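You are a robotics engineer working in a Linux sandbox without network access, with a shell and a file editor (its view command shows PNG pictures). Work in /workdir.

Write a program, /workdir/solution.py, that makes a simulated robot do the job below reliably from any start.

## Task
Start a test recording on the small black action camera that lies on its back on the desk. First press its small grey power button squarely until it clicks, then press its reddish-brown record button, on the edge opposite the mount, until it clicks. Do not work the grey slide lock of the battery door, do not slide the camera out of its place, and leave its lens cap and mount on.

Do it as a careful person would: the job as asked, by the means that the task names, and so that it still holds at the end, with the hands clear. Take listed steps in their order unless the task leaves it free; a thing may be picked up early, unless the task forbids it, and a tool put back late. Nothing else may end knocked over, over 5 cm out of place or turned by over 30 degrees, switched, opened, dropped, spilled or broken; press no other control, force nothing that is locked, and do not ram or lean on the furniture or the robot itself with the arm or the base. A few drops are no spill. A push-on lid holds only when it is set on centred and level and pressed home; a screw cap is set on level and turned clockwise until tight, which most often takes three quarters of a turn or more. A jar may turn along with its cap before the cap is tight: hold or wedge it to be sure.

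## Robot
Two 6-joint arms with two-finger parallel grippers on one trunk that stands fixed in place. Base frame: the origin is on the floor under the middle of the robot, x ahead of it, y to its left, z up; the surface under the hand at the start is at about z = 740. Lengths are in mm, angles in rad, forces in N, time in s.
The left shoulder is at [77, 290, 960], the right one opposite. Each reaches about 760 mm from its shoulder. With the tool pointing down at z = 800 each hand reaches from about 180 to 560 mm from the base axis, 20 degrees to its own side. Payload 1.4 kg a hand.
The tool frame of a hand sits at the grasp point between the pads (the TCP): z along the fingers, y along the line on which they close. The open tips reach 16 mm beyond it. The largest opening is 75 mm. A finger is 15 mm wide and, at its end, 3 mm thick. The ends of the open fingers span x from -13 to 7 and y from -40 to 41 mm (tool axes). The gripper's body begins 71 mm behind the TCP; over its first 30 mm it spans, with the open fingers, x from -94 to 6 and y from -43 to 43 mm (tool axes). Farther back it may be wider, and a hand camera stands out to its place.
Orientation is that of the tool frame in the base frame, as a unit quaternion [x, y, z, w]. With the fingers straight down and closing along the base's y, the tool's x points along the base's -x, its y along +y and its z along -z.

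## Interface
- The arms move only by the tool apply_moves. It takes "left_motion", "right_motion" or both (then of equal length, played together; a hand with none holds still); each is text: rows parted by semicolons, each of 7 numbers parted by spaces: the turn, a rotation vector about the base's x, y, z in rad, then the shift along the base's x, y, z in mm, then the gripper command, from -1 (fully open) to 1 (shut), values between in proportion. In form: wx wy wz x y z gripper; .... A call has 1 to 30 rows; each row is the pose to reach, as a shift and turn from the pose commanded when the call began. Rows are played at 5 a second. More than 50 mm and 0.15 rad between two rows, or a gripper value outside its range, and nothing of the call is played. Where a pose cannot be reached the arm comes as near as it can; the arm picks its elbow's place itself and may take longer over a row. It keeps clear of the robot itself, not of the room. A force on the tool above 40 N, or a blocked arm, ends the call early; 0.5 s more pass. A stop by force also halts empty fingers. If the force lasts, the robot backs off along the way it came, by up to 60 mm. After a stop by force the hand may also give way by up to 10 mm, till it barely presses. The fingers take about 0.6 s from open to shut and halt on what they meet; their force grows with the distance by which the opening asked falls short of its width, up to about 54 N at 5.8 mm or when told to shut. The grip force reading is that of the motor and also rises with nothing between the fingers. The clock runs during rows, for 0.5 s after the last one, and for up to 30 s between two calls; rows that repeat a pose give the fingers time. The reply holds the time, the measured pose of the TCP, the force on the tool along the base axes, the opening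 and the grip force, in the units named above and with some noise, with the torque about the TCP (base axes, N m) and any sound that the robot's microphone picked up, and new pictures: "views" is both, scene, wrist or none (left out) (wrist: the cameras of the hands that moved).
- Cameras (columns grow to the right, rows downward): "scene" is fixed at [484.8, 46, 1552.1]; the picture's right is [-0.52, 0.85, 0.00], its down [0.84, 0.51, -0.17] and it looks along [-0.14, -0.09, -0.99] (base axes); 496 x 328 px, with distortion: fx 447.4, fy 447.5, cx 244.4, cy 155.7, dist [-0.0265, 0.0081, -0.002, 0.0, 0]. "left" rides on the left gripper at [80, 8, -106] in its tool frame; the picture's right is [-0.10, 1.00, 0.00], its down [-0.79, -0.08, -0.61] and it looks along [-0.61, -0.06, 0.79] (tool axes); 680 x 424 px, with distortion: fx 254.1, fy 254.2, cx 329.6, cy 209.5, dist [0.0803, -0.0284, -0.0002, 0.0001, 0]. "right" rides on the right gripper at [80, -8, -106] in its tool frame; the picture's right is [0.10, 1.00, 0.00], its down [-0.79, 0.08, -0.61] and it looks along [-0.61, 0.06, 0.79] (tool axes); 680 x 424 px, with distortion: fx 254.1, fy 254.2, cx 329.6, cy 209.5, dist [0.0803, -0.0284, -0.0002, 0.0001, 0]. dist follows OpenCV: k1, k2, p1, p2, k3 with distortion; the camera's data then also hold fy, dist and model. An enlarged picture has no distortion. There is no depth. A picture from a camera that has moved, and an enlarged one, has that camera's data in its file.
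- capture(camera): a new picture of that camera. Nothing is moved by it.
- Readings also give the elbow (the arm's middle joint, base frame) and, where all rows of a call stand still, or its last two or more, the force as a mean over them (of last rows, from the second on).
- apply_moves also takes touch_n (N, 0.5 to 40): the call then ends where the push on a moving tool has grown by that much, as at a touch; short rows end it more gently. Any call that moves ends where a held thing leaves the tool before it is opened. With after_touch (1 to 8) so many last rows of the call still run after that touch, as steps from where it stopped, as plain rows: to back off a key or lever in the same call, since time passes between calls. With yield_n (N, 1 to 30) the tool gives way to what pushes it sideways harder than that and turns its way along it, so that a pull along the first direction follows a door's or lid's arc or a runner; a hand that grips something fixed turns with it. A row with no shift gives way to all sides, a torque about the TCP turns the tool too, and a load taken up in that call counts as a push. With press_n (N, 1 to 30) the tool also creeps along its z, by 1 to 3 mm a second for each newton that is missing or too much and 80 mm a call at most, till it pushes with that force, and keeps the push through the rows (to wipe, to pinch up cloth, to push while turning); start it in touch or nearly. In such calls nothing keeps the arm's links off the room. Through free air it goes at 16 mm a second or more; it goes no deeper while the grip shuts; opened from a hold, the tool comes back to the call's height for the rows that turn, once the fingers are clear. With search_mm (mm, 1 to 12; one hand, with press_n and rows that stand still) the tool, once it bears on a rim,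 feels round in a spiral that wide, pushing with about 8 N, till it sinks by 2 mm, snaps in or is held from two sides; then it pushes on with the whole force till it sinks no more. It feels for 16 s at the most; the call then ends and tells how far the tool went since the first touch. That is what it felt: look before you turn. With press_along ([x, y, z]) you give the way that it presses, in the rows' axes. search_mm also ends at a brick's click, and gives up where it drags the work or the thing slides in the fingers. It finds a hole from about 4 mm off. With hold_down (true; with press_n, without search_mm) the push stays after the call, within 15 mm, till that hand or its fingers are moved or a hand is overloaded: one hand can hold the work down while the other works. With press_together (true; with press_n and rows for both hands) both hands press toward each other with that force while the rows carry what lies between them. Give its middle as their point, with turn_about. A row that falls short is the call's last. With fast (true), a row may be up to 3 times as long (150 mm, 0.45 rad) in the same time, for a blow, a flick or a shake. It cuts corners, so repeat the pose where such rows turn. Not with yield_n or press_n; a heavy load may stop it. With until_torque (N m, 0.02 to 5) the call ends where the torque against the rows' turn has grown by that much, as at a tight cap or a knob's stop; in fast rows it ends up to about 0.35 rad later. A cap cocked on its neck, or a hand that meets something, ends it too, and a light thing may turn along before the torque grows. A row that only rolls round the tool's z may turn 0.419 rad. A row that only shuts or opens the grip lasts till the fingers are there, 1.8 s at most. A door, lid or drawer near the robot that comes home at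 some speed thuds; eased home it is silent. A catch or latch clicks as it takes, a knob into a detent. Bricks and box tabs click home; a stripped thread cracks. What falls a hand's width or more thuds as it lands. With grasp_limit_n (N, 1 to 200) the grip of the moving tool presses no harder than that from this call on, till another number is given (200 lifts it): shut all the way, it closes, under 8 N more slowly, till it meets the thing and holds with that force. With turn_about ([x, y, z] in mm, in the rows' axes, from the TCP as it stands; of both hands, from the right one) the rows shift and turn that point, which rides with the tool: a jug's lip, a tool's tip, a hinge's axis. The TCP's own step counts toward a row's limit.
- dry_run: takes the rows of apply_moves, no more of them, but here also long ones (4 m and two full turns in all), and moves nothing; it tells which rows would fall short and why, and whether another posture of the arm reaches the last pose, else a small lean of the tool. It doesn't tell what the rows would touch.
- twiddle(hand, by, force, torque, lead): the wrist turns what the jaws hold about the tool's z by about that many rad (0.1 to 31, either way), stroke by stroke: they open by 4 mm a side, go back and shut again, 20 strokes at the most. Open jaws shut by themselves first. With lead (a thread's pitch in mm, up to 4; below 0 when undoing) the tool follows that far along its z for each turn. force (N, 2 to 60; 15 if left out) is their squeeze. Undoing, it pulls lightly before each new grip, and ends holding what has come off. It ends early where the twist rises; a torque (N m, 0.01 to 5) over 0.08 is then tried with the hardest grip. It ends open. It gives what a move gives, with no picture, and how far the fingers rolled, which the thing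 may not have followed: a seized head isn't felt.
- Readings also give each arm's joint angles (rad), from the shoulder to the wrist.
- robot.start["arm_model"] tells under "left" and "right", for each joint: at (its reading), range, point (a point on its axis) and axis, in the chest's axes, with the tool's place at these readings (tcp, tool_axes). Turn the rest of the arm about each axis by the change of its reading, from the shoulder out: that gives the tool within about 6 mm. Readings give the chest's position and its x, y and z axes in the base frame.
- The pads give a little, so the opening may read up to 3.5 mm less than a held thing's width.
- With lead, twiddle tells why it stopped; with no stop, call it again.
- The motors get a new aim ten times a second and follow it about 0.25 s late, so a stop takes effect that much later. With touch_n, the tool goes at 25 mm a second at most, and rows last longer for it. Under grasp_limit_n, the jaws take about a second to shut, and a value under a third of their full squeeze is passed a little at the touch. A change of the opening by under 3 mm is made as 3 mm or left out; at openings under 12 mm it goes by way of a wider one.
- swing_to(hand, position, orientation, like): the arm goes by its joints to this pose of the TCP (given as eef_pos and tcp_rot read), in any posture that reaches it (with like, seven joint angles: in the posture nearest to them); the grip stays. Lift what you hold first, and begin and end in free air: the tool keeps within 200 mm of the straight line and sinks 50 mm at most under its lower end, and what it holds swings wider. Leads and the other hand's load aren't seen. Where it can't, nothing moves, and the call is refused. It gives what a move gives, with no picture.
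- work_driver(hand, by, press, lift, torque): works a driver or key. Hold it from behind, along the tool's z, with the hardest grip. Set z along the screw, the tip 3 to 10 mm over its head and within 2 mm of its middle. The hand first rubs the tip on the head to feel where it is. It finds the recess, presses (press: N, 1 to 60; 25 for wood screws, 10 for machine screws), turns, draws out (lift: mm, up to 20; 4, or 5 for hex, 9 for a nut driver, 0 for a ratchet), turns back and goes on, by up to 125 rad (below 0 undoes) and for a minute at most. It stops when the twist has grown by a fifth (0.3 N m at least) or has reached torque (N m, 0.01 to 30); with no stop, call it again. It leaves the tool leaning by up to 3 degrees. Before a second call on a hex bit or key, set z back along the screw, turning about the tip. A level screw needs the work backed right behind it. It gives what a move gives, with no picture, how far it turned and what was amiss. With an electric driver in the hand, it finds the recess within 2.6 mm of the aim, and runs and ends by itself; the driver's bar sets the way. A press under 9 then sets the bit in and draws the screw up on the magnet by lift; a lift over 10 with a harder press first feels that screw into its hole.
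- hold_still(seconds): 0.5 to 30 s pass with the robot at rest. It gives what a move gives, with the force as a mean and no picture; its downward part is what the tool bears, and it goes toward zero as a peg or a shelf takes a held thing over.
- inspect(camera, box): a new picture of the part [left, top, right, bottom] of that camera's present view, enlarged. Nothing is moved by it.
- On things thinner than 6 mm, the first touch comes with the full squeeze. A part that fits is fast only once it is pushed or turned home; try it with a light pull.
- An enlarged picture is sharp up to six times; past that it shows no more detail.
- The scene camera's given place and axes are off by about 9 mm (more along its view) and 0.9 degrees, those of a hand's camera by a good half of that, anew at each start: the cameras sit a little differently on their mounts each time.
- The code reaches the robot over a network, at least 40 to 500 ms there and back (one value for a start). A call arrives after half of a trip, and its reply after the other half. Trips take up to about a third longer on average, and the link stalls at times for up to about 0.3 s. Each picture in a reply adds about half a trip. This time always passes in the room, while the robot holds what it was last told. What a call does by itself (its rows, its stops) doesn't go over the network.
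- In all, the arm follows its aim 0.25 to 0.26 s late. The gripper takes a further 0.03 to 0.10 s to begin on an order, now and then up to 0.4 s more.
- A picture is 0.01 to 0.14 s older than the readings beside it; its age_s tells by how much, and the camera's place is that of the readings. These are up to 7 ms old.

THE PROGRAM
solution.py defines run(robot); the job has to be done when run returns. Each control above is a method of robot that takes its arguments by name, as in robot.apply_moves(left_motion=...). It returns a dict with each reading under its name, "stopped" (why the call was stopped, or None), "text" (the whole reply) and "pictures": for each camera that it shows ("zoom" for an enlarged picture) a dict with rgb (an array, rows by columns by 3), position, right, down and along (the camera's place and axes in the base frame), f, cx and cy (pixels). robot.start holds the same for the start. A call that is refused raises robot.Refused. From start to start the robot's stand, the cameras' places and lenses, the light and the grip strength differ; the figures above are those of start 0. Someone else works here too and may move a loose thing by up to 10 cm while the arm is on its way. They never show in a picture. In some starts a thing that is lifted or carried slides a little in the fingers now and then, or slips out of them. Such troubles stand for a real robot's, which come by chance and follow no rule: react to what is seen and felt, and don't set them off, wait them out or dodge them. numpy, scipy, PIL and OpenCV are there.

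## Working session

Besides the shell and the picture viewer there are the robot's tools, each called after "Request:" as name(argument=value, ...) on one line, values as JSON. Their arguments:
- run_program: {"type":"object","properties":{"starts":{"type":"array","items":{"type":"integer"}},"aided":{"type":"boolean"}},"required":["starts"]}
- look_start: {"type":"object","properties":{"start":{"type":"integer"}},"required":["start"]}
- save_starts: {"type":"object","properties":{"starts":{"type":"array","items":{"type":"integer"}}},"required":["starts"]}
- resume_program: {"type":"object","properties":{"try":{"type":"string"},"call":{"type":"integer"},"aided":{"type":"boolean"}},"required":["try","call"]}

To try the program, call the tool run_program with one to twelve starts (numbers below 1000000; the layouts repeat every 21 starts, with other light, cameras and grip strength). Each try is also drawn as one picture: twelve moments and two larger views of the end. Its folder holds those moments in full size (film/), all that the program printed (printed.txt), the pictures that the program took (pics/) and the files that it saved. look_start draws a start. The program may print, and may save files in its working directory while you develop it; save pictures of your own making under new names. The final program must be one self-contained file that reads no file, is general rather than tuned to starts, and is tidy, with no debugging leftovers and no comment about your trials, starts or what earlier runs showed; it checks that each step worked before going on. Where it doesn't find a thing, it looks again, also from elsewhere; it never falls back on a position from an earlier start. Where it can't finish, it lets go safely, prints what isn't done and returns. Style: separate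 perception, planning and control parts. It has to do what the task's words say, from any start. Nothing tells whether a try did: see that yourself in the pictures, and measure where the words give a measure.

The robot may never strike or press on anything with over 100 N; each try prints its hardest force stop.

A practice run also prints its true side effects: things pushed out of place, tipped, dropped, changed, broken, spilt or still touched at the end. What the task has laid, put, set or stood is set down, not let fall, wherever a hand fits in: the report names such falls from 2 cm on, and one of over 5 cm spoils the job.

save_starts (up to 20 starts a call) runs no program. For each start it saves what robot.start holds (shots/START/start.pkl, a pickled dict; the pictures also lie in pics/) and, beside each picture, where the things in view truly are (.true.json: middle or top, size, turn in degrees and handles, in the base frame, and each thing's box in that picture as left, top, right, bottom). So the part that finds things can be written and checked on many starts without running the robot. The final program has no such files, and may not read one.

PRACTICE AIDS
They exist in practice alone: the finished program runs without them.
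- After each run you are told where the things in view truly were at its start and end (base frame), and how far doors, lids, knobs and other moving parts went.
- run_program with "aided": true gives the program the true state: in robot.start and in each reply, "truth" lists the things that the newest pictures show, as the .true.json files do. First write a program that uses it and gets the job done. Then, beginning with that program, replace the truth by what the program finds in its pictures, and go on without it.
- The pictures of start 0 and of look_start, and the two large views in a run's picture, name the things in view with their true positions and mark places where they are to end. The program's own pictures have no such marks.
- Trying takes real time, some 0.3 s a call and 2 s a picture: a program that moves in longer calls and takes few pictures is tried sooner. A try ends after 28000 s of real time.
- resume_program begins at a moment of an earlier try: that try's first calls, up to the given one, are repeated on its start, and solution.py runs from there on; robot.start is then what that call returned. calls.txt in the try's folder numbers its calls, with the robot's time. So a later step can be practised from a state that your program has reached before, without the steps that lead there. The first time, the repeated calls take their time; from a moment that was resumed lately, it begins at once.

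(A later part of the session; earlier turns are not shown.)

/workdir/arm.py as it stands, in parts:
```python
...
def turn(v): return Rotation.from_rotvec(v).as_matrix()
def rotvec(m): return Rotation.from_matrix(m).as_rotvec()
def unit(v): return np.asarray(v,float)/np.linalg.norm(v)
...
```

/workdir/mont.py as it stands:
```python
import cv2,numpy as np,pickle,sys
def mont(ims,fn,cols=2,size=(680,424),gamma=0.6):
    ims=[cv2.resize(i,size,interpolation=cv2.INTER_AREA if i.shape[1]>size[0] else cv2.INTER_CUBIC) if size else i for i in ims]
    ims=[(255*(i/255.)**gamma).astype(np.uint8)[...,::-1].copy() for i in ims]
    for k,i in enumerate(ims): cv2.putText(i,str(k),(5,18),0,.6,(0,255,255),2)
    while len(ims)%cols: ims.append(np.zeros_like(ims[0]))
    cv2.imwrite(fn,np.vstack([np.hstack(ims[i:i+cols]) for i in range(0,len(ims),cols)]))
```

View /workdir/pics/z.png

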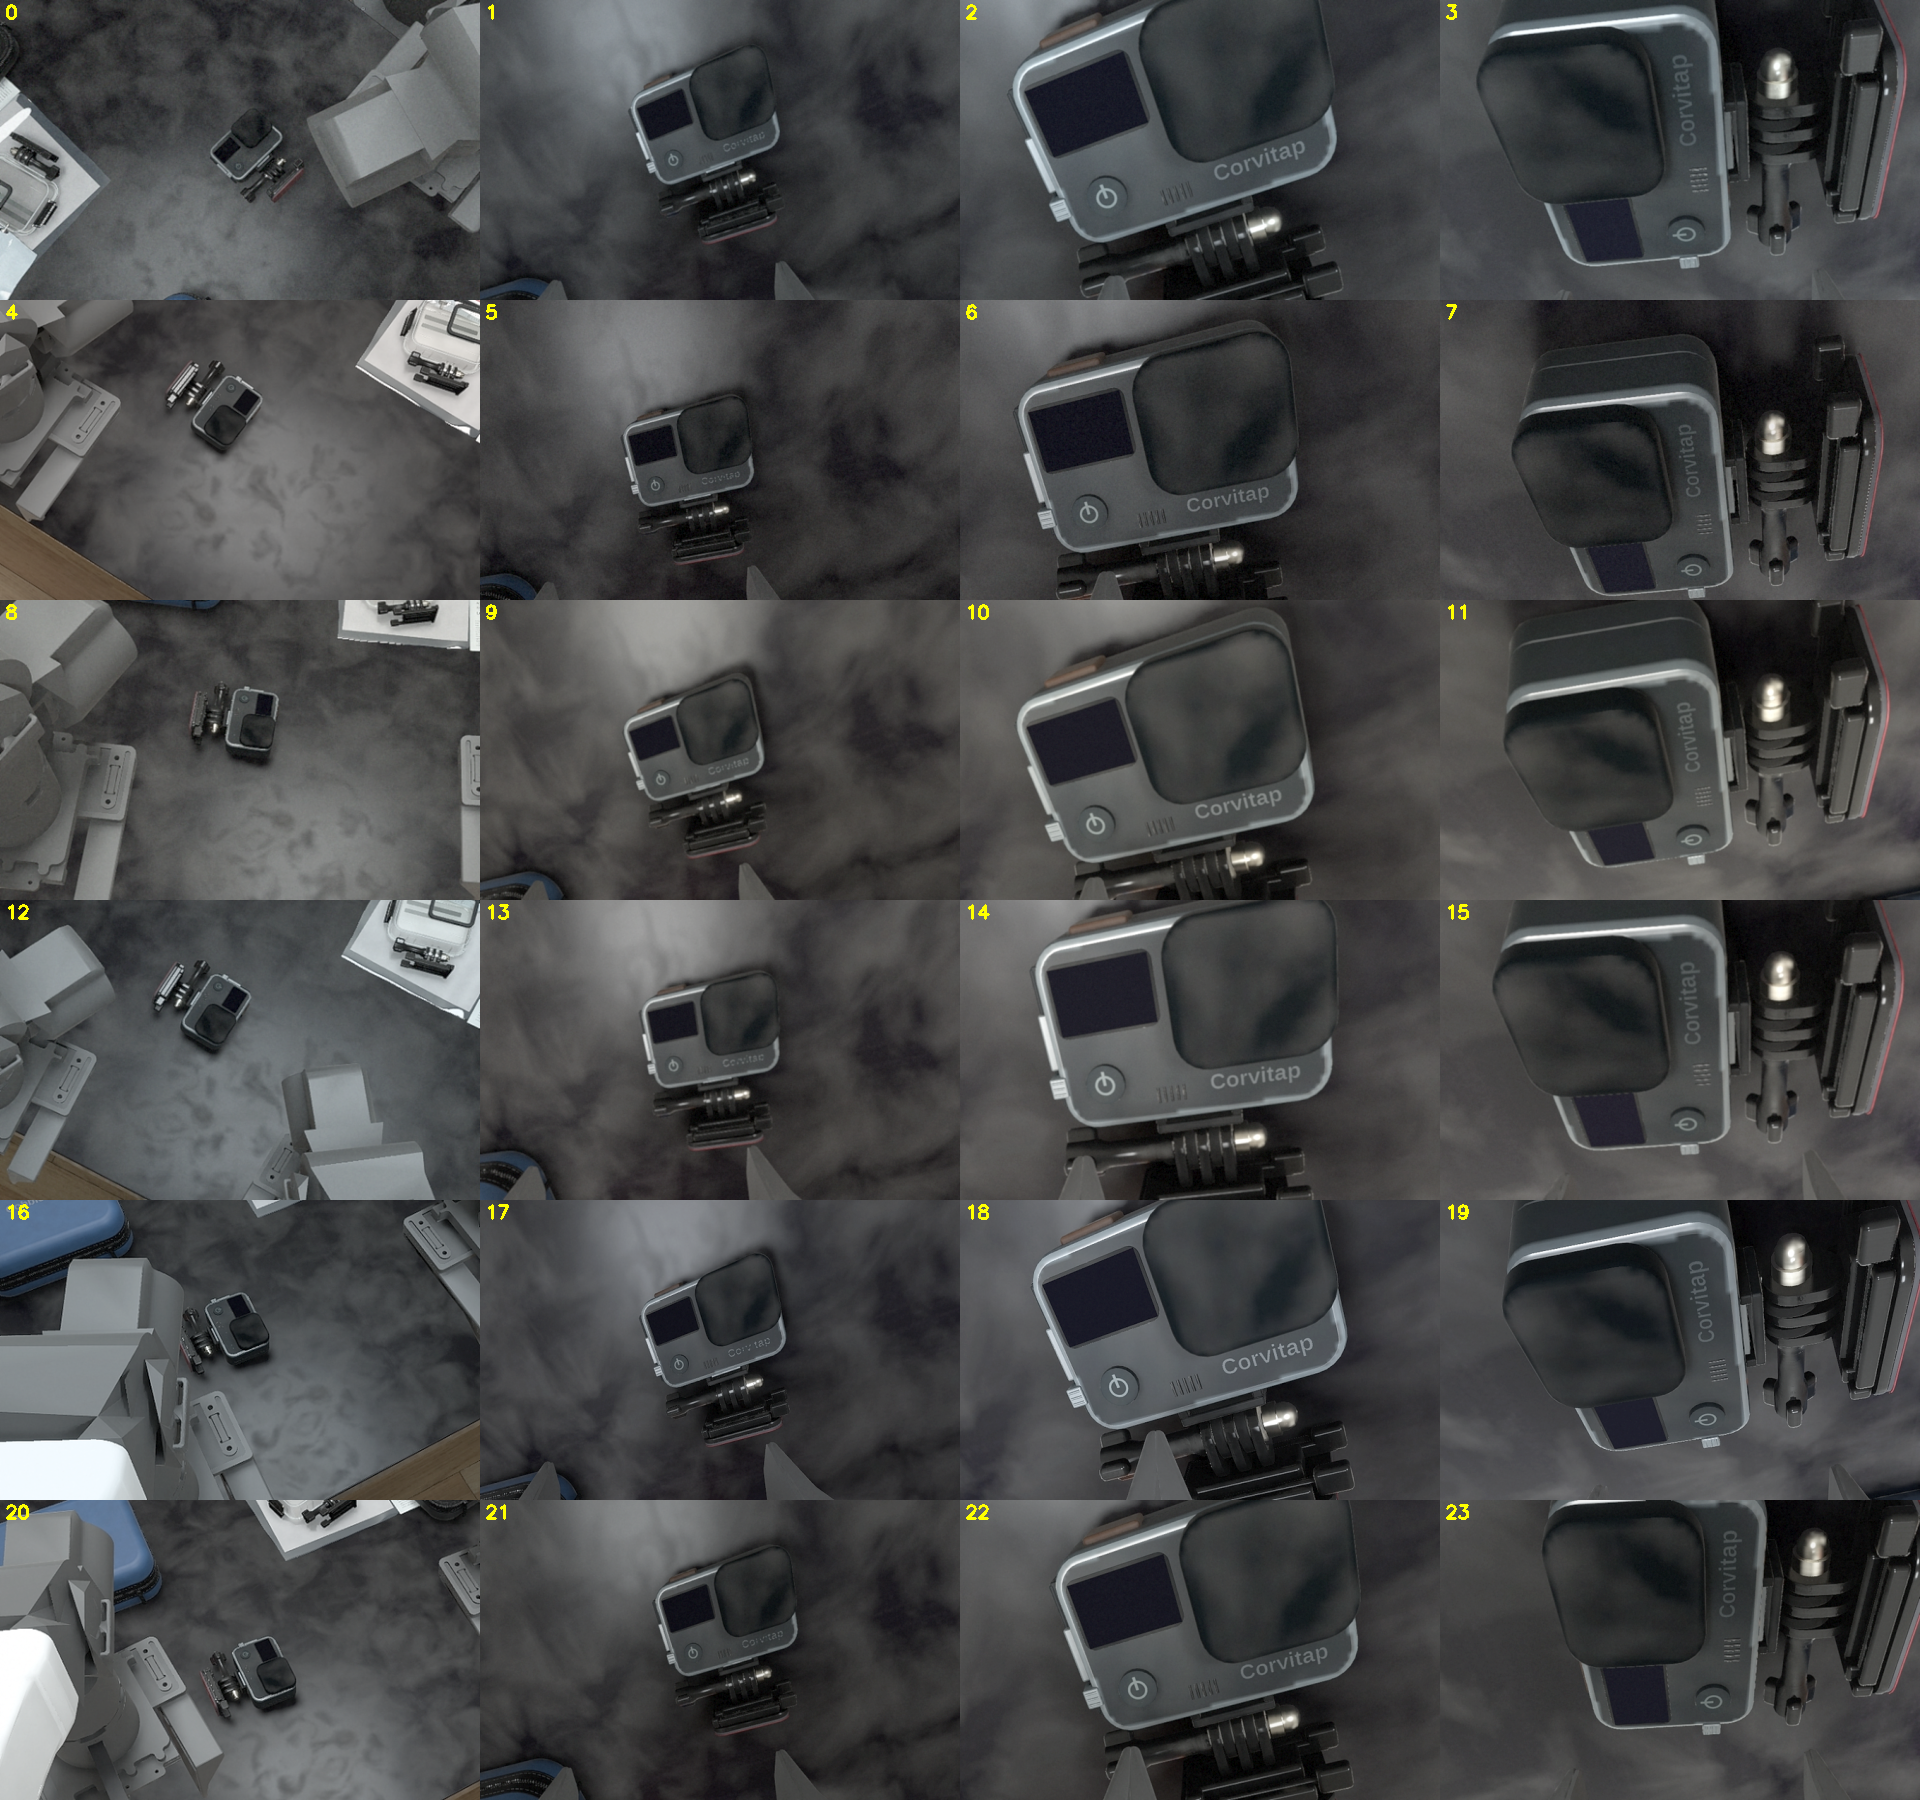

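View /workdir/pics/z2.png

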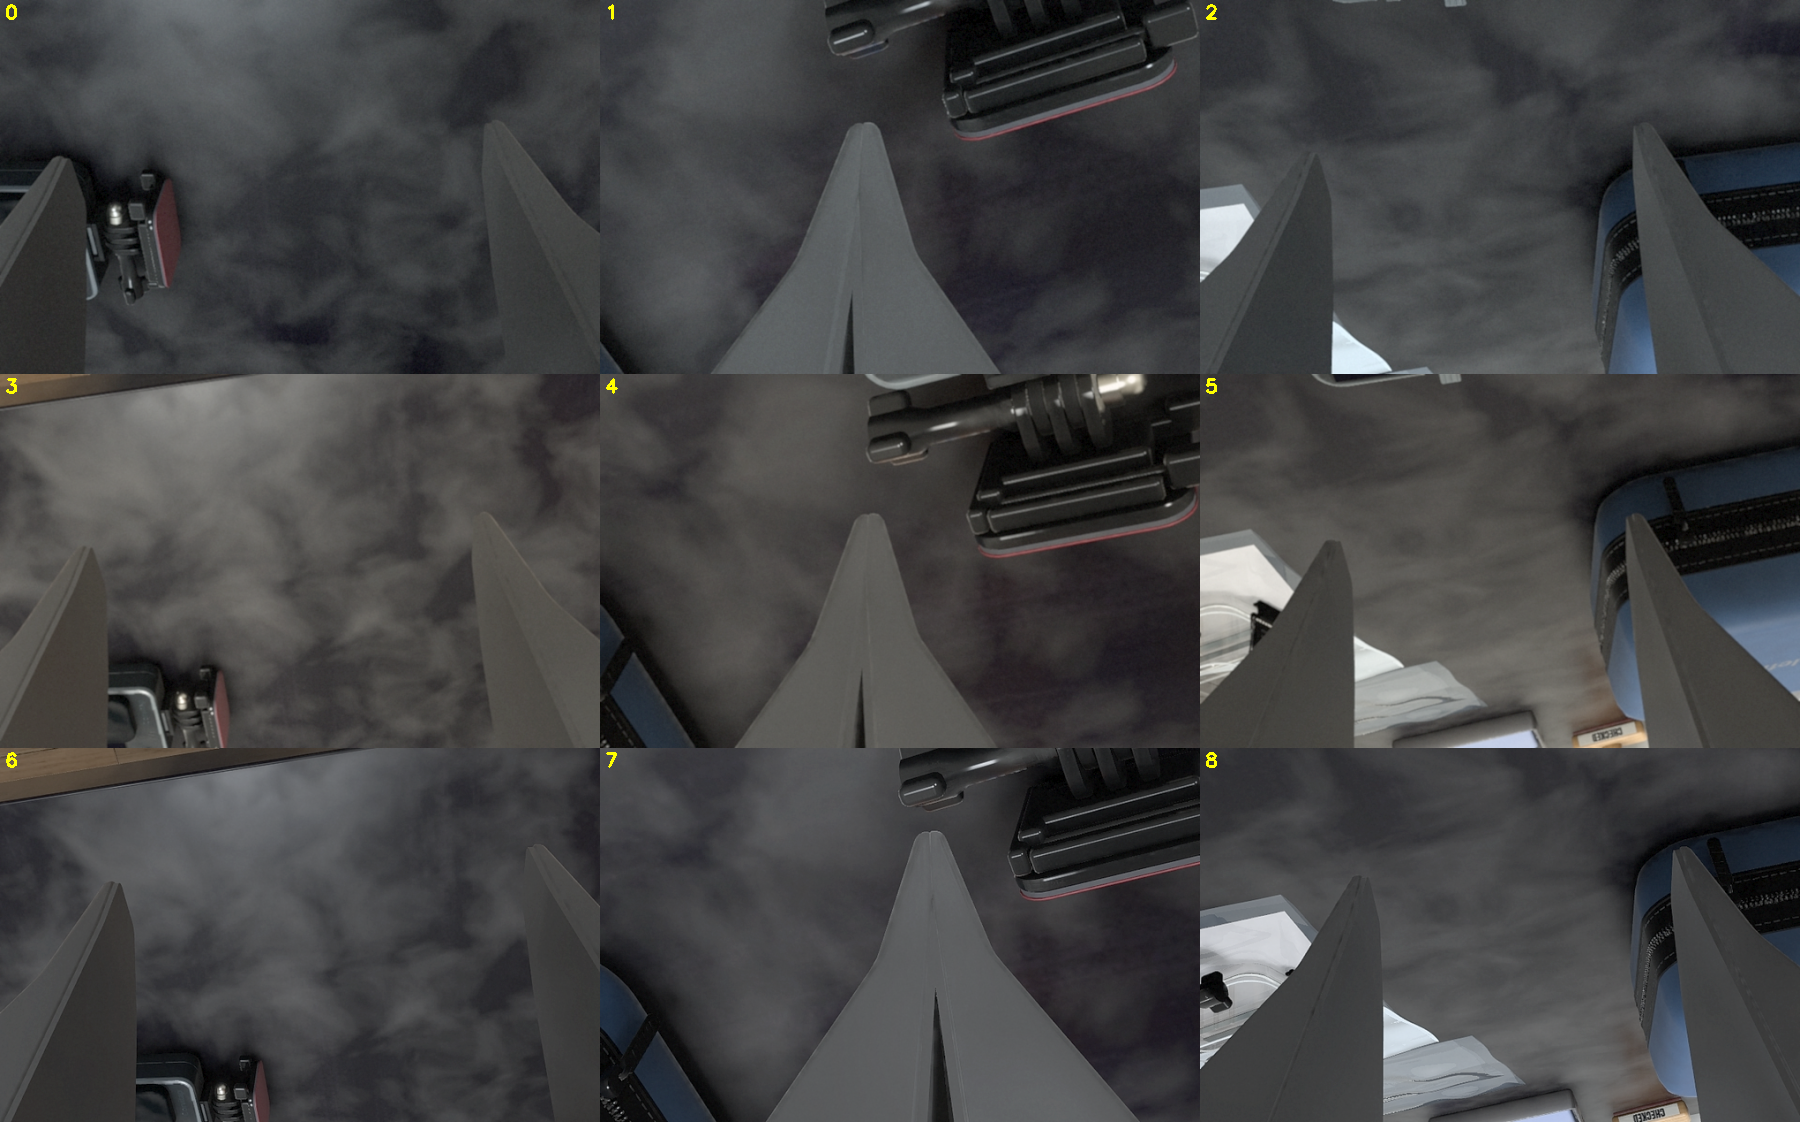

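```bash
cd /workdir; cat > percep.py <<'E'
import numpy as np, cv2
from scipy.ndimage import map_coordinates
from arm import turn, rotvec, unit
UP=np.array([0,0,1.])
FACE_Z=766.
REST_TILT=np.radians(4)
M=dict(a=32.,b=22.,r=8.,rho=2.,th=24.,dx0=5.9,dx1=28.9,dy0=-17.3,dy1=-2.3,dz=.3,px=20.8,py=10.,pz=2.,pr0=1.9,pr1=2.6,
       cx=-15.,cy=-6.8,ca=17.3,cb=15.8,cr=8.5,cz=9.,crho=1.5,rx0=9.9,rx1=23.3,ry=-24.,rz0=-7.,rz1=-17.,lx=34.2,ly0=7.2,ly1=12.,lz=.5,
       o0=.8,ok=.5,i0=.15,ik=.2)
class View:
    def __init__(s,pic):
        s.eye=np.array(pic['position'],float);s.axes=np.array([pic['right'],pic['down'],pic['along']],float)
        s.f=pic['f'];s.c=np.array([pic['cx'],pic['cy']]);s.rgb=pic['rgb'];s.size=np.array(s.rgb.shape[1::-1])
        s.grey=np.sqrt(s.rgb.astype(np.float32).mean(2)+4)
    def project(s,P):
        q=(P-s.eye)@s.axes.T
        return s.c+s.f*q[...,:2]/np.maximum(q[...,2:],1)
    def inside(s,uv,m=2): return ((uv>=m)&(uv<=s.size-1-m)).all(-1)
    def scale(s,P): return s.f/((P-s.eye)@s.axes[2])
def rounded(cx,cy,a,b,r,nx=12,ny=8,nc=4):
    P=[];N=[]
    for k,(sx,sy) in enumerate(((1,1),(-1,1),(-1,-1),(1,-1))):
        c=np.array([cx+sx*(a-r),cy+sy*(b-r)])
        for t in (k+(np.arange(nc)+.5)/nc)*np.pi/2:
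            n=np.array([np.cos(t),np.sin(t)]);P.append(c+r*n);N.append(n)
        n=np.round([np.cos((k+1)*np.pi/2),np.sin((k+1)*np.pi/2)]);cnt,ln=((nx,a-r),(ny,b-r))[k%2]
        for t in (np.arange(cnt)+.5)/cnt*2*ln:
            P.append(c+r*n+t*np.array([-n[1],n[0]]));N.append(n)
    z=np.zeros((len(P),1));return np.hstack([P,z]),np.hstack([N,z])
def seg(a,b,n,cnt):
    t=((np.arange(cnt)+1)/(cnt+1))[:,None];a=np.array(a,float);b=np.array(b,float)
    return a+t*(b-a),np.tile(unit(b-a),(cnt,1)),np.tile(np.array(n,float),(cnt,1))
def in_round(p,cx,cy,a,b,r):
    d=np.maximum(np.abs(p[:,:2]-[cx,cy])-[a-r,b-r],0);return np.hypot(*d.T)<r
def contours(eye,m=M):
    """points, tangents, direction toward the brighter side, sigma, group, visible"""
    out=[]
    def add(P,T,B,sig,g,vis=True): out.append((P,T,B,np.full(len(P),sig),np.full(len(P),g),np.broadcast_to(vis,len(P))))
    x0,x1,y0,y1,z=m['dx0'],m['dx1'],m['dy0'],m['dy1'],m['dz']
    for a,b,n,c in (((x0,y0,z),(x1,y0,z),(0,-1,0),16),((x0,y1,z),(x1,y1,z),(0,1,0),16),((x0,y0,z),(x0,y1,z),(-1,0,0),11),((x1,y0,z),(x1,y1,z),(1,0,0),11)):
        add(*seg(a,b,n,c),.1,0)
    t=np.radians(np.linspace(-45,225,10));N=np.c_[np.cos(t),np.sin(t),0*t];T=np.cross(UP,N)
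    c=np.array([m['px'],m['py'],m['pz']])
    add(c+m['pr0']*N,T,N,.1,1);add(c+m['pr1']*N,T,-N,.1,1)
    P,N=rounded(0,0,m['a'],m['b'],m['r'],18,10,4);T=np.cross(UP,N)
    v=eye-P;al=np.arctan2((v*N).sum(1),v[:,2])
    def fil(th): return P+m['rho']*((np.sin(th)-1)[:,None]*N+(np.cos(th)-1)[:,None]*UP)
    free=~((P[:,0]>28)&(P[:,1]>5)&(P[:,1]<14))
    th=np.minimum(np.pi/2+al,m['o0']+m['ok']*al)
    add(fil(th),T,-(np.cos(th)[:,None]*N-np.sin(th)[:,None]*UP),.25,2,free)
    th=m['i0']+m['ik']*al
    add(fil(th),T,N,.5,3,free)
    P,N=rounded(m['cx'],m['cy'],m['ca'],m['cb'],m['cr'],6,6,4);T=np.cross(UP,N)
    v=eye-P;al=np.arctan2((v*N).sum(1),v[:,2]-m['cz']);th=np.pi/2+al
    Q=P+m['cz']*UP+m['crho']*((np.sin(th)-1)[:,None]*N+(np.cos(th)-1)[:,None]*UP)
    add(Q,T,N,.25,4,al<0)
    x0,x1,y,z0,z1=m['rx0'],m['rx1'],m['ry'],m['rz0'],m['rz1']
    for a,b,n in (((m['lx'],m['ly0'],m['lz']),(m['lx'],m['ly1'],m['lz']),(-1,0,0)),((m['lx']-3,m['ly0'],m['lz']),(m['lx'],m['ly0'],m['lz']),(0,1,0)),((m['lx']-3,m['ly1'],m['lz']),(m['lx'],m['ly1'],m['lz']),(0,-1,0))):
        add(*seg(a,b,n,3),.3,5)
    P,T,B,S,G,V=[np.concatenate(x) for x in zip(*out)]
    for z in (3,m['cz']-1):
        hit=P+(eye-P)*((z-P[:,2])/(eye[2]-P[:,2]))[:,None]
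        V=V&((G==4)|~in_round(hit,m['cx'],m['cy'],m['ca']+.7,m['cb']+.7,m['cr']))
    return P,T,B,S,G,V
def normals(view,P,T,B):
    uv=view.project(P);t=view.project(P+.1*T)-uv;n=np.c_[-t[:,1],t[:,0]];n/=np.linalg.norm(n,axis=1)[:,None]+1e-9
    return uv,n*np.sign(((view.project(P+.1*B)-uv)*n).sum(1))[:,None]
def find_edges(img,uv,n,reach,both=False):
    s=np.arange(-np.ceil(reach)-1,np.ceil(reach)+1.1,.5);t=np.c_[-n[:,1],n[:,0]]
    pts=uv[:,None,None]+s[None,:,None,None]*n[:,None,None]+np.array([-1.5,0,1.5])[None,None,:,None]*t[:,None,None]
    prof=map_coordinates(img,[pts[...,1],pts[...,0]],order=1,mode='nearest').mean(2)
    d=prof[:,2:]-prof[:,:-2];s=s[1:-1]
    if both:d=np.abs(d)
    peak=(d[:,1:-1]>=d[:,2:])&(d[:,1:-1]>=d[:,:-2])
    k=1+np.argmax(peak*np.sqrt(np.maximum(d[:,1:-1],0))*np.exp(-.5*(s[1:-1]/reach)**2),1);i=np.arange(len(k))
    a,b,c=d[i,k-1],d[i,k],d[i,k+1]
    return s[k]+.25*np.clip((a-c)/np.minimum(a-2*b+c,-1e-6),-1,1),np.where(peak[i,k-1],b,0)
def refine(view,R,t,m=M,reaches=(3,2.5,2,1.5,1,.8,.6,.6),debug=False):
    R0,t0=R,t;k=view.scale(t)
    img=cv2.GaussianBlur(view.grey,(0,0),max(.6,.15*k))
    floor=.35/max(2,.6*k)
    for reach in reaches:
        P,T,B,S,G,V=contours(R.T@(view.eye-t),m)
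        W=P@R.T+t;uv,n=normals(view,W,T@R.T,B@R.T)
        V=V&view.inside(uv)
        d,st=find_edges(img,uv,n,max(reach*k,2));ok=V&(st>floor)
        e=1e-3;J=np.array([((view.project(W+e*x)-uv)*n).sum(1)/e for x in np.eye(3)]).T
        J=np.c_[J,np.cross(W-t,J)];sig=np.hypot(np.hypot(S,reach/8)*k,.3)
        pw=np.array([1/60,1/60,1/12,1/.05,1/.05,1/.2]);pe=np.r_[t0-t,rotvec(R0@R.T)];x=np.zeros(6)
        for c in (6,3,2,2,2):
            w=ok/sig**2/(1+((d-J@x)/sig/c)**2)**2
            x=np.linalg.solve(J.T@(w[:,None]*J)+np.diag(pw**2),J.T@(w*d)+pw**2*pe)
        R=turn(x[3:])@R;t=t+x[:3]
    good=ok&(np.abs(d-J@x)<1.5*sig)
    share=[good[G==g].sum()/max(V[G==g].sum(),1) for g in range(6)]
    score=(good.sum()/max(V.sum(),60),share[0])
    if debug: return R,t,score,dict(uv=uv,n=n,d=d,ok=ok,good=good,V=V,G=G,sig=sig,share=share)
    return R,t,score
def lying(yaw): return turn([0,0,yaw])@turn([REST_TILT,0,0])
def candidates(view,centre,radius,yaws,count=4):
    k=1.2;half=radius+45;g=np.arange(-half,half,1/k)
    X,Y=np.meshgrid(centre[0]+g,centre[1]+g)
    uv=view.project(np.dstack([X,Y,np.full_like(X,centre[2])])).astype(np.float32)
    src=cv2.GaussianBlur(view.grey,(0,0),max(.4*view.scale(centre)/k,.3))
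    top=cv2.GaussianBlur(cv2.remap(src,uv[...,0],uv[...,1],cv2.INTER_LINEAR,borderMode=cv2.BORDER_REPLICATE),(0,0),.6)
    gx,gy=[cv2.Sobel(top,cv2.CV_32F,*o,scale=1/8) for o in((1,0),(0,1))]
    mag=np.hypot(gx,gy)+1e-6;strength=view.inside(uv)*mag**2/(mag**2+.25**2)
    maps=[]
    for a in np.arange(16)*np.pi/8:
        r=(strength*np.maximum((gx*np.cos(a)+gy*np.sin(a))/mag,0)**8).astype(np.float32)
        r=cv2.GaussianBlur(cv2.dilate(r,np.ones((3,3))),(0,0),1.)
        maps.append(r)
    mean=cv2.blur(sum(maps)/16,(15,15));pad=int(55*k)
    maps=[np.pad(r-mean,pad) for r in maps];N=len(g)
    best=np.full((N,N),-1,np.float32);which=np.zeros((N,N))
    for yaw in yaws:
        R=lying(yaw);P,T,B,S,G,V=contours(R.T@(view.eye-centre));V=V&(G!=1)
        def flat(Q):
            Q=Q[V]@R.T+centre;return (Q+(view.eye-Q)*((centre[2]-Q[:,2])/(view.eye[2]-Q[:,2]))[:,None]-centre)[:,:2]
        p=flat(P);t=flat(P+.1*T)-p;n=np.c_[-t[:,1],t[:,0]];n*=np.sign(((flat(P+.1*B)-p)*n).sum(1))[:,None]
        bins=np.round(np.arctan2(n[:,1],n[:,0])/(np.pi/8)).astype(int)%16
        acc=np.zeros((N,N),np.float32)
        for (i,j),b in zip(np.round(p*k).astype(int)+pad,bins): acc+=maps[b][j:j+N,i:i+N]
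        acc/=len(p);which[acc>best]=yaw;best=np.maximum(best,acc)
    out=[]
    for _ in range(count):
        j,i=np.unravel_index(best.argmax(),best.shape)
        out.append((float(best[j,i]),which[j,i],np.array([X[j,i],Y[j,i],centre[2]])))
        best[max(j-5,0):j+6,max(i-5,0):i+6]=-1
    return out
def overlay(view,dbg,k=1):
    im=(255*(view.rgb/255.)**.6).astype(np.uint8);im=cv2.resize(im,None,fx=k,fy=k,interpolation=cv2.INTER_CUBIC)
    for p,g,v in zip(dbg['uv'],dbg['good'],dbg['V']):
        if v: cv2.circle(im,tuple(int(x) for x in np.round(((p+.5)*k-.5)*16)),20,(0,255,0) if g else (255,0,0),-1,cv2.LINE_AA,4)
    return im
E
cat > t1.py <<'E'
from percep import *
from mont import *
import time
np.set_printoptions(suppress=True,linewidth=200,precision=2)
res=[];ims=[]
for s in (3,4,5,7,8,9):
    m,log,H,O,Ro=pickle.load(open(f'runs/007_start{s}/log.pkl','rb'))
    for i,l in enumerate(log):
        if l['tag']=='finger':continue
        v=View(l['zoom']);t0=time.time()
        C=candidates(v,np.array([520,40,766.]) if i==0 else O,200 if i==0 else 40,np.radians(np.arange(0,360,5)))
        sc,yaw,c=C[0];R,t,score,d=refine(v,lying(yaw),c,debug=True)
        res.append((l['zoom'],R,t,l['tag']))
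        if s in(3,8):print(s,i,l['tag'],np.array([c[0] for c in C]),int(np.degrees(yaw)),c-O,t-O,np.degrees(rotvec(R@Ro.T)),np.array(score),np.array(d['share']),'%.1f'%(time.time()-t0))
        if s in (3,8) and i in(8,12):ims.append(overlay(v,d))
pickle.dump(res,open('fits.pkl','wb'))
mont(ims,'pics/z.png',gamma=1)
E
python3 t1.py
```

```text
3 0 scene [0.6  0.36 0.31 0.29] 355 [ -8.17 -14.13   0.  ] [ -7.08 -11.52  19.21] [-1.21  1.43  0.73] [0.74 0.85] [0.85 0.5  0.67 0.64 0.95 1.  ] 1.4
3 1 scene [0.61 0.37 0.32 0.32] 0 [ -8.33 -14.17   0.  ] [ -7.37 -11.37  16.96] [-1.7   3.75  0.04] [0.88 0.94] [0.94 0.6  0.73 1.   1.   1.  ] 0.2
3 4 power [0.49 0.31 0.31 0.3 ] 355 [  7.5  -11.67   0.  ] [  3.57 -14.89  15.96] [ 2.75 -2.24 -0.86] [0.86 1.  ] [1.   0.55 0.71 0.87 0.97 1.  ] 0.2
3 5 power [0.48 0.32 0.31 0.3 ] 355 [ 5.83 -9.17  0.  ] [  2.24 -13.6   14.55] [ 2.42 -2.12 -0.71] [0.88 1.  ] [1.   0.65 0.9  0.74 0.95 1.  ] 0.2
3 7 power [0.46 0.31 0.3  0.28] 355 [ 6.67 -8.33  0.  ] [  1.59 -13.27  14.05] [ 1.51 -2.27 -0.73] [0.89 1.  ] [1.   0.6  0.88 0.85 0.97 1.  ] 0.2
3 8 power [0.45 0.3  0.29 0.28] 355 [ 5.83 -7.5   0.  ] [  1.51 -12.24  13.32] [ 1.24 -2.52 -0.81] [0.86 1.  ] [1.   0.6  0.85 0.81 0.82 1.  ] 0.3
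3 10 pinch [0.44 0.31 0.3  0.3 ] 355 [  5.83 -15.     0.  ] [ -3.58 -13.88  13.57] [-2.37  3.12 -1.62] [0.66 0.9 ] [0.9  0.25 0.61 0.78 0.43 0.78] 0.3
3 11 pinch [0.42 0.31 0.31 0.3 ] 355 [  7.5 -12.5   0. ] [ -0.68 -11.82  13.18] [-2.14  7.09 -2.16] [0.55 0.81] [0.81 0.1  0.46 0.65 0.33 0.89] 0.2
3 12 pinch [0.38 0.31 0.3  0.28] 355 [  9.17 -12.5    0.  ] [ -3.91 -11.21  12.93] [-2.49  2.31 -1.71] [0.65 1.  ] [1.   0.3  0.63 0.72 0.29 0.67] 0.2
8 0 scene [0.59 0.33 0.32 0.32] 0 [ 1.   -1.63  0.  ] [-10.16   0.68  22.13] [ 0.49 -2.26  0.96] [0.79 1.  ] [1.   0.4  0.72 0.81 0.75 1.  ] 1.3
8 1 scene [0.6  0.34 0.34 0.31] 0 [ 0.83 -1.67  0.  ] [-10.77   0.84  23.14] [ 0.47 -0.17  0.67] [0.82 0.98] [0.98 0.65 0.65 1.   0.65 1.  ] 0.2
8 4 power [0.55 0.34 0.33 0.32] 0 [  6.67 -10.     0.  ] [  2.51 -11.86  12.27] [ 1.22 -2.35  3.76] [0.88 1.  ] [1.   0.65 0.7  0.96 0.95 1.  ] 0.2
8 5 power [0.53 0.35 0.33 0.31] 0 [ 6.67 -7.5   0.  ] [  2.02 -10.04  11.61] [ 1.2  -2.58  3.9 ] [0.92 1.  ] [1.   0.6  0.91 0.89 0.97 1.  ] 0.2
8 7 power [0.52 0.34 0.33 0.31] 0 [ 3.33 -9.17  0.  ] [ -0.51 -12.11  10.09] [ 1.06 -2.55  3.66] [0.91 0.98] [0.98 0.55 0.94 0.91 0.97 1.  ] 0.3
8 8 power [0.5  0.34 0.32 0.3 ] 0 [ 4.17 -8.33  0.  ] [ -1.23 -11.34   9.69] [ 0.4  -2.73  3.59] [0.9 1. ] [1.   0.65 0.85 0.89 0.97 1.  ] 0.2
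8 10 pinch [0.44 0.31 0.3  0.28] 0 [10.83 -9.17  0.  ] [ 0.56 -8.23 11.15] [-4.16  2.01  2.27] [0.71 0.97] [0.97 0.3  0.7  0.8  0.33 0.89] 0.3
8 11 pinch [0.41 0.32 0.31 0.3 ] 0 [11.67 -7.5   0.  ] [-1.03 -7.46 12.26] [-2.54  4.55  3.2 ] [0.59 0.88] [0.88 0.05 0.64 0.73 0.   1.  ] 0.3
8 12 pinch [0.4  0.32 0.3  0.28] 0 [ 9.17 -6.67  0.  ] [-0.79 -6.67  8.65] [-3.86  2.53  2.13] [0.55 0.84] [0.84 0.25 0.6  0.6  0.14 0.67] 0.3
```

View /workdir/pics/z.png

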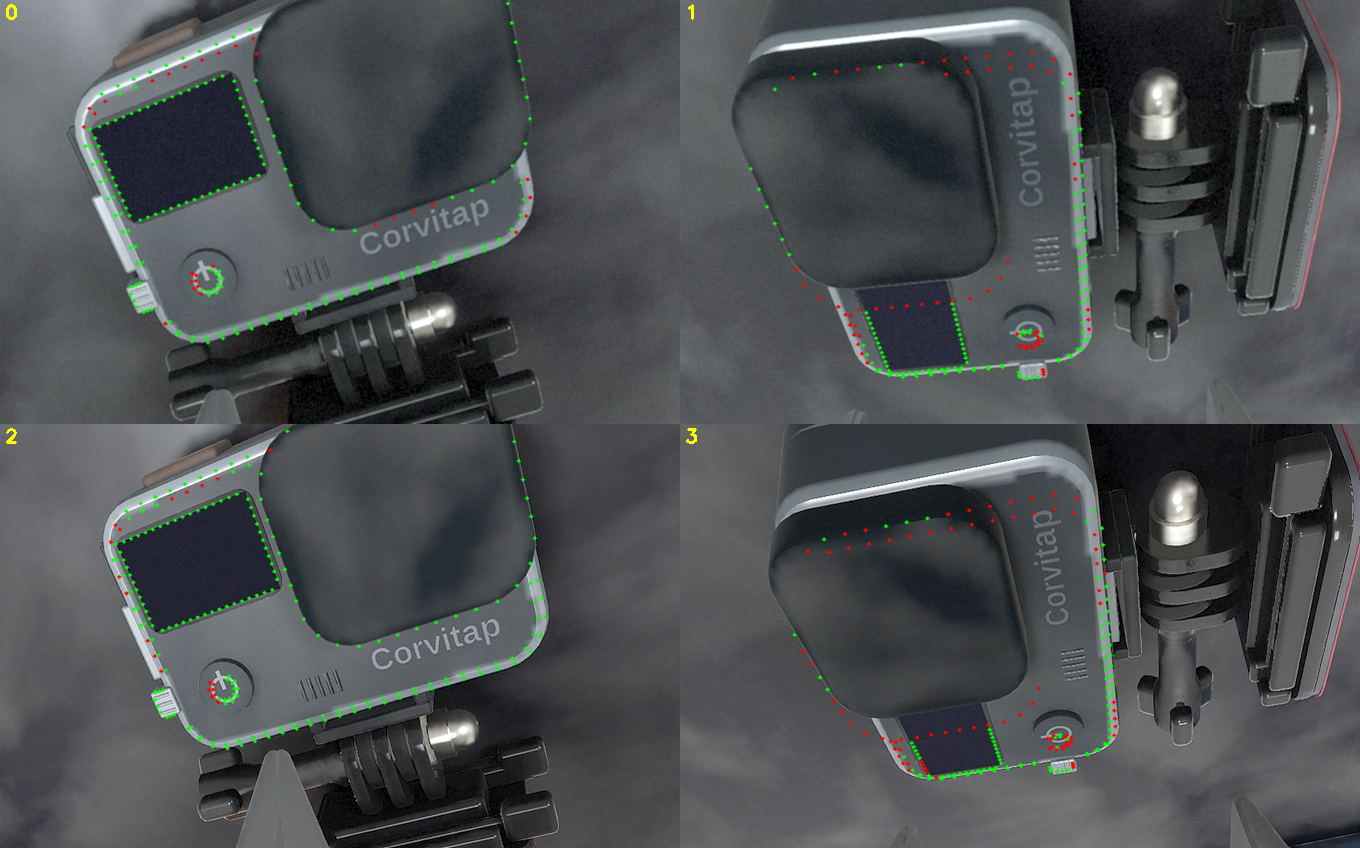

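```bash
cd /workdir; cat > fitm.py <<'E'
from percep import *
from mont import *
import json,sys,os
np.set_printoptions(suppress=True,linewidth=200,precision=2)
m=dict(M)
if os.path.exists('m.json'): m.update(json.load(open('m.json')))
else:
    for k in m:
        if k not in('o0','ok','i0','ik'): m[k]*=1.033
    m['a']=33.
Ro=turn([0,0,np.radians(-3)])@turn([REST_TILT,0,0])
views=[]
for l in pickle.load(open('runs/005_start0/log.pkl','rb'))[10:]: views.append((View(l['zoom']),np.array([499,33.3,766.]),'x'))
for s in (3,4,5,7,8,9):
    _,log,H,O,Ro=pickle.load(open(f'runs/007_start{s}/log.pkl','rb'))
    views+=[(View(log[i]['zoom']),O,log[i]['tag']) for i in(5,8,10,12)]
keys=[k for k in m if k not in('a','th','rx0','rx1','ry','rz0','rz1')]
for it in range(int(sys.argv[1])):
    fits=[]
    for v,O,tag in views:
        best=None
        for sc,yaw,c in candidates(v,O,35,np.radians([-9,-5,-1,3]),1):
          for dz in (0,8):
            c2=c+(v.eye-c)*dz/(v.eye-c)[2]
            r=refine(v,lying(yaw),c2,m,debug=True)
            if best is None or r[2][0]>best[2][0]:best=r
        fits.append(best)
    print(np.array([f[2][0] for f in fits]))
    for inner in range(3):
        A=np.zeros((len(keys),)*2);b=np.zeros(len(keys))
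        for j,(v,O,tag) in enumerate(views):
            R,t,sc,_=fits[j]
            if sc[0]<.62: continue
            k=v.scale(t);img=cv2.GaussianBlur(v.grey,(0,0),max(.6,.15*k));e=R.T@(v.eye-t)
            P,T,B,S,G,V=contours(e,m);W=P@R.T+t;uv,n=normals(v,W,T@R.T,B@R.T)
            d,st=find_edges(img,uv,n,(1.5 if it<2 else .9)*k);ok=V&v.inside(uv)&(st>.1)
            J=np.array([((v.project(W+1e-3*x)-uv)*n).sum(1)/1e-3 for x in np.eye(3)]).T;J=np.c_[J,np.cross(W-t,J)]
            K=np.array([((v.project(contours(e,{**m,q:m[q]+1e-3})[0]@R.T+t)-uv)*n).sum(1)/1e-3 for q in keys]).T
            sig=np.hypot(S*k,.3);w=ok/sig**2/(1+(d/sig/(4 if it<3 else 2))**2)
            Hh=np.linalg.inv(J.T@(w[:,None]*J)+np.diag([0,0,0,400,400,10]));C=K.T@(w[:,None]*J)
            A+=K.T@(w[:,None]*K)-C@Hh@C.T;b+=K.T@(w*d)-C@Hh@(J.T@(w*d))
        x=np.linalg.solve(A+np.eye(len(keys))*20,b)
        for q,dx in zip(keys,x): m[q]+=dx
        fits=[refine(v,f[0],f[1],m,reaches=(1.5,1,.6),debug=True) for (v,_,_),f in zip(views,fits)]
print({k:round(float(v),2) for k,v in m.items()});json.dump(m,open('m.json','w'))
for (v,O,tag),f in list(zip(views,fits))[:22]: print(tag,f[1]-O,np.degrees(rotvec(f[0]@Ro.T)),np.array(f[3]['share']))
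mont([overlay(views[i][0],fits[i][3]) for i in(3,4,15,17)],'pics/z.png',gamma=1)
pickle.dump([(f[0],f[1]) for f in fits],open('fits.pkl','wb'))
E
rm -f m.json; python3 fitm.py 8 | tail -27
```

```text
[0.75 0.8  1.   0.82 0.68 0.95 0.77 0.61 0.82 0.54 0.72 0.98 0.5  1.   0.99 0.98 0.93 0.74 0.98 0.98 0.73 0.76 0.98 0.98 0.98 0.98 0.98 0.98 0.93 0.99 0.98 0.98 0.98 0.88 1.   1.   0.97 0.95]
[0.76 0.79 1.   0.83 0.68 0.96 0.77 0.47 0.81 0.58 0.72 0.98 0.5  1.   0.99 0.98 0.81 0.75 0.98 0.98 0.74 0.74 0.98 0.98 0.96 0.98 0.98 0.98 0.92 0.98 0.98 0.98 0.86 0.86 1.   1.   0.98 0.95]
[0.75 0.8  1.   0.82 0.68 0.95 0.77 0.43 0.82 0.6  0.72 0.98 0.49 1.   0.99 0.98 0.93 0.78 0.98 0.98 0.72 0.76 0.98 0.98 0.96 0.98 0.98 0.98 0.92 0.97 0.98 0.98 0.93 0.87 1.   1.   0.99 0.95]
[0.75 0.77 1.   0.81 0.66 0.95 0.77 0.59 0.82 0.39 0.73 0.98 0.47 1.   0.99 0.98 0.93 0.73 0.98 0.98 0.73 0.75 0.98 0.98 0.96 0.98 0.98 0.98 0.92 0.98 0.98 0.98 0.99 0.88 1.   1.   0.99 0.95]
{'a': 33.0, 'b': 22.91, 'r': 7.9, 'rho': 1.65, 'th': 24.79, 'dx0': 5.78, 'dx1': 29.46, 'dy0': -17.38, 'dy1': -1.87, 'dz': 0.61, 'px': 21.18, 'py': 11.06, 'pz': 1.69, 'pr0': 1.8, 'pr1': 2.52, 'cx': -15.72, 'cy': -7.03, 'ca': 17.71, 'cb': 16.2, 'cr': 7.89, 'cz': 7.96, 'crho': 0.91, 'rx0': 10.23, 'rx1': 24.07, 'ry': -24.79, 'rz0': -7.23, 'rz1': -17.56, 'lx': 35.44, 'ly0': 8.02, 'ly1': 13.1, 'lz': 0.79, 'o0': 1.19, 'ok': -0.07, 'i0': -0.11, 'ik': 0.08}
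x [ 6.84  2.62 11.55] [1.31 4.12 6.32] [0.85 0.9  0.72 0.87 0.38 0.67]
x [ 2.03  7.76 10.46] [ 0.77 -1.24  3.02] [1.   1.   0.79 1.   1.   1.  ]
x [ 0.69 10.23  9.22] [ 1.14 -0.93  3.1 ] [1. 1. 1. 1. 1. 1.]
x [ 3.7   5.79 11.68] [ 1.13 -1.82  2.56] [1.   1.   0.56 0.95 1.   1.  ]
x [ 5.13 -0.19  7.89] [-3.2   4.59  1.96] [0.86 0.65 0.7  0.7  0.29 0.67]
x [-2.09  1.14  7.05] [ 0.41 -0.67  2.63] [0.86 1.   0.92 1.   1.   1.  ]
x [ 10.62 -20.87   5.5 ] [-3.01 -0.41 -1.44] [0.92 0.15 0.85 0.93 0.35 1.  ]
x [ 14.74 -34.75   4.06] [-4.64  3.21 -8.52] [0.87 0.2  0.55 0.87 0.29 1.  ]
x [ -2.33 -14.86  13.26] [-0.87 -4.27  1.51] [0.76 1.   0.8  0.79 1.   1.  ]
x [ 15.47 -41.66   1.96] [-5.02 -0.9  -4.14] [0.83 0.25 0.54 0.83 0.08 0.67]
x [  8.82 -10.94  14.72] [-2.86  2.85  1.87] [0.91 0.35 0.74 0.79 0.05 0.67]
x [ 6.04 -7.95  9.77] [-0.38 -3.65  1.45] [1.   1.   0.92 1.   1.   1.  ]
x [ 17.87 -23.21   7.25] [ 3.95 -0.01 -0.77] [0.31 0.05 0.6  0.66 0.3  0.44]
x [ -8.64   2.95 -27.16] [0.42 1.3  0.15] [1.   1.   0.98 1.   1.   1.  ]
power [  3.02 -12.9    9.72] [-0.56 -1.09 -0.96] [1.   1.   0.96 1.   0.97 1.  ]
power [  2.22 -11.61   9.75] [-0.8  -1.35 -0.94] [1.   1.   0.92 1.   1.   1.  ]
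pinch [ -3.31 -14.91   8.36] [-1.04 -1.9  -1.05] [0.79 1.   0.94 1.   1.   1.  ]
pinch [ -1.08 -12.38   8.82] [-4.77  2.33 -1.47] [0.9  0.75 0.69 0.87 0.38 0.67]
power [16.6   1.16 -0.94] [ 0.71 -3.84  0.22] [1.   1.   0.92 1.   1.   1.  ]
power [11.66 -0.51 -1.03] [ 0.64 -3.96  0.02] [1.   1.   0.92 1.   1.   1.  ]
pinch [ 22.69 -13.81   5.45] [-3.57 -0.42  0.01] [0.85 0.8  0.67 0.85 0.33 0.67]
pinch [ 17.94 -13.89   5.33] [-2.94 -0.51 -0.08] [0.86 0.75 0.72 0.91 0.33 0.67]
```

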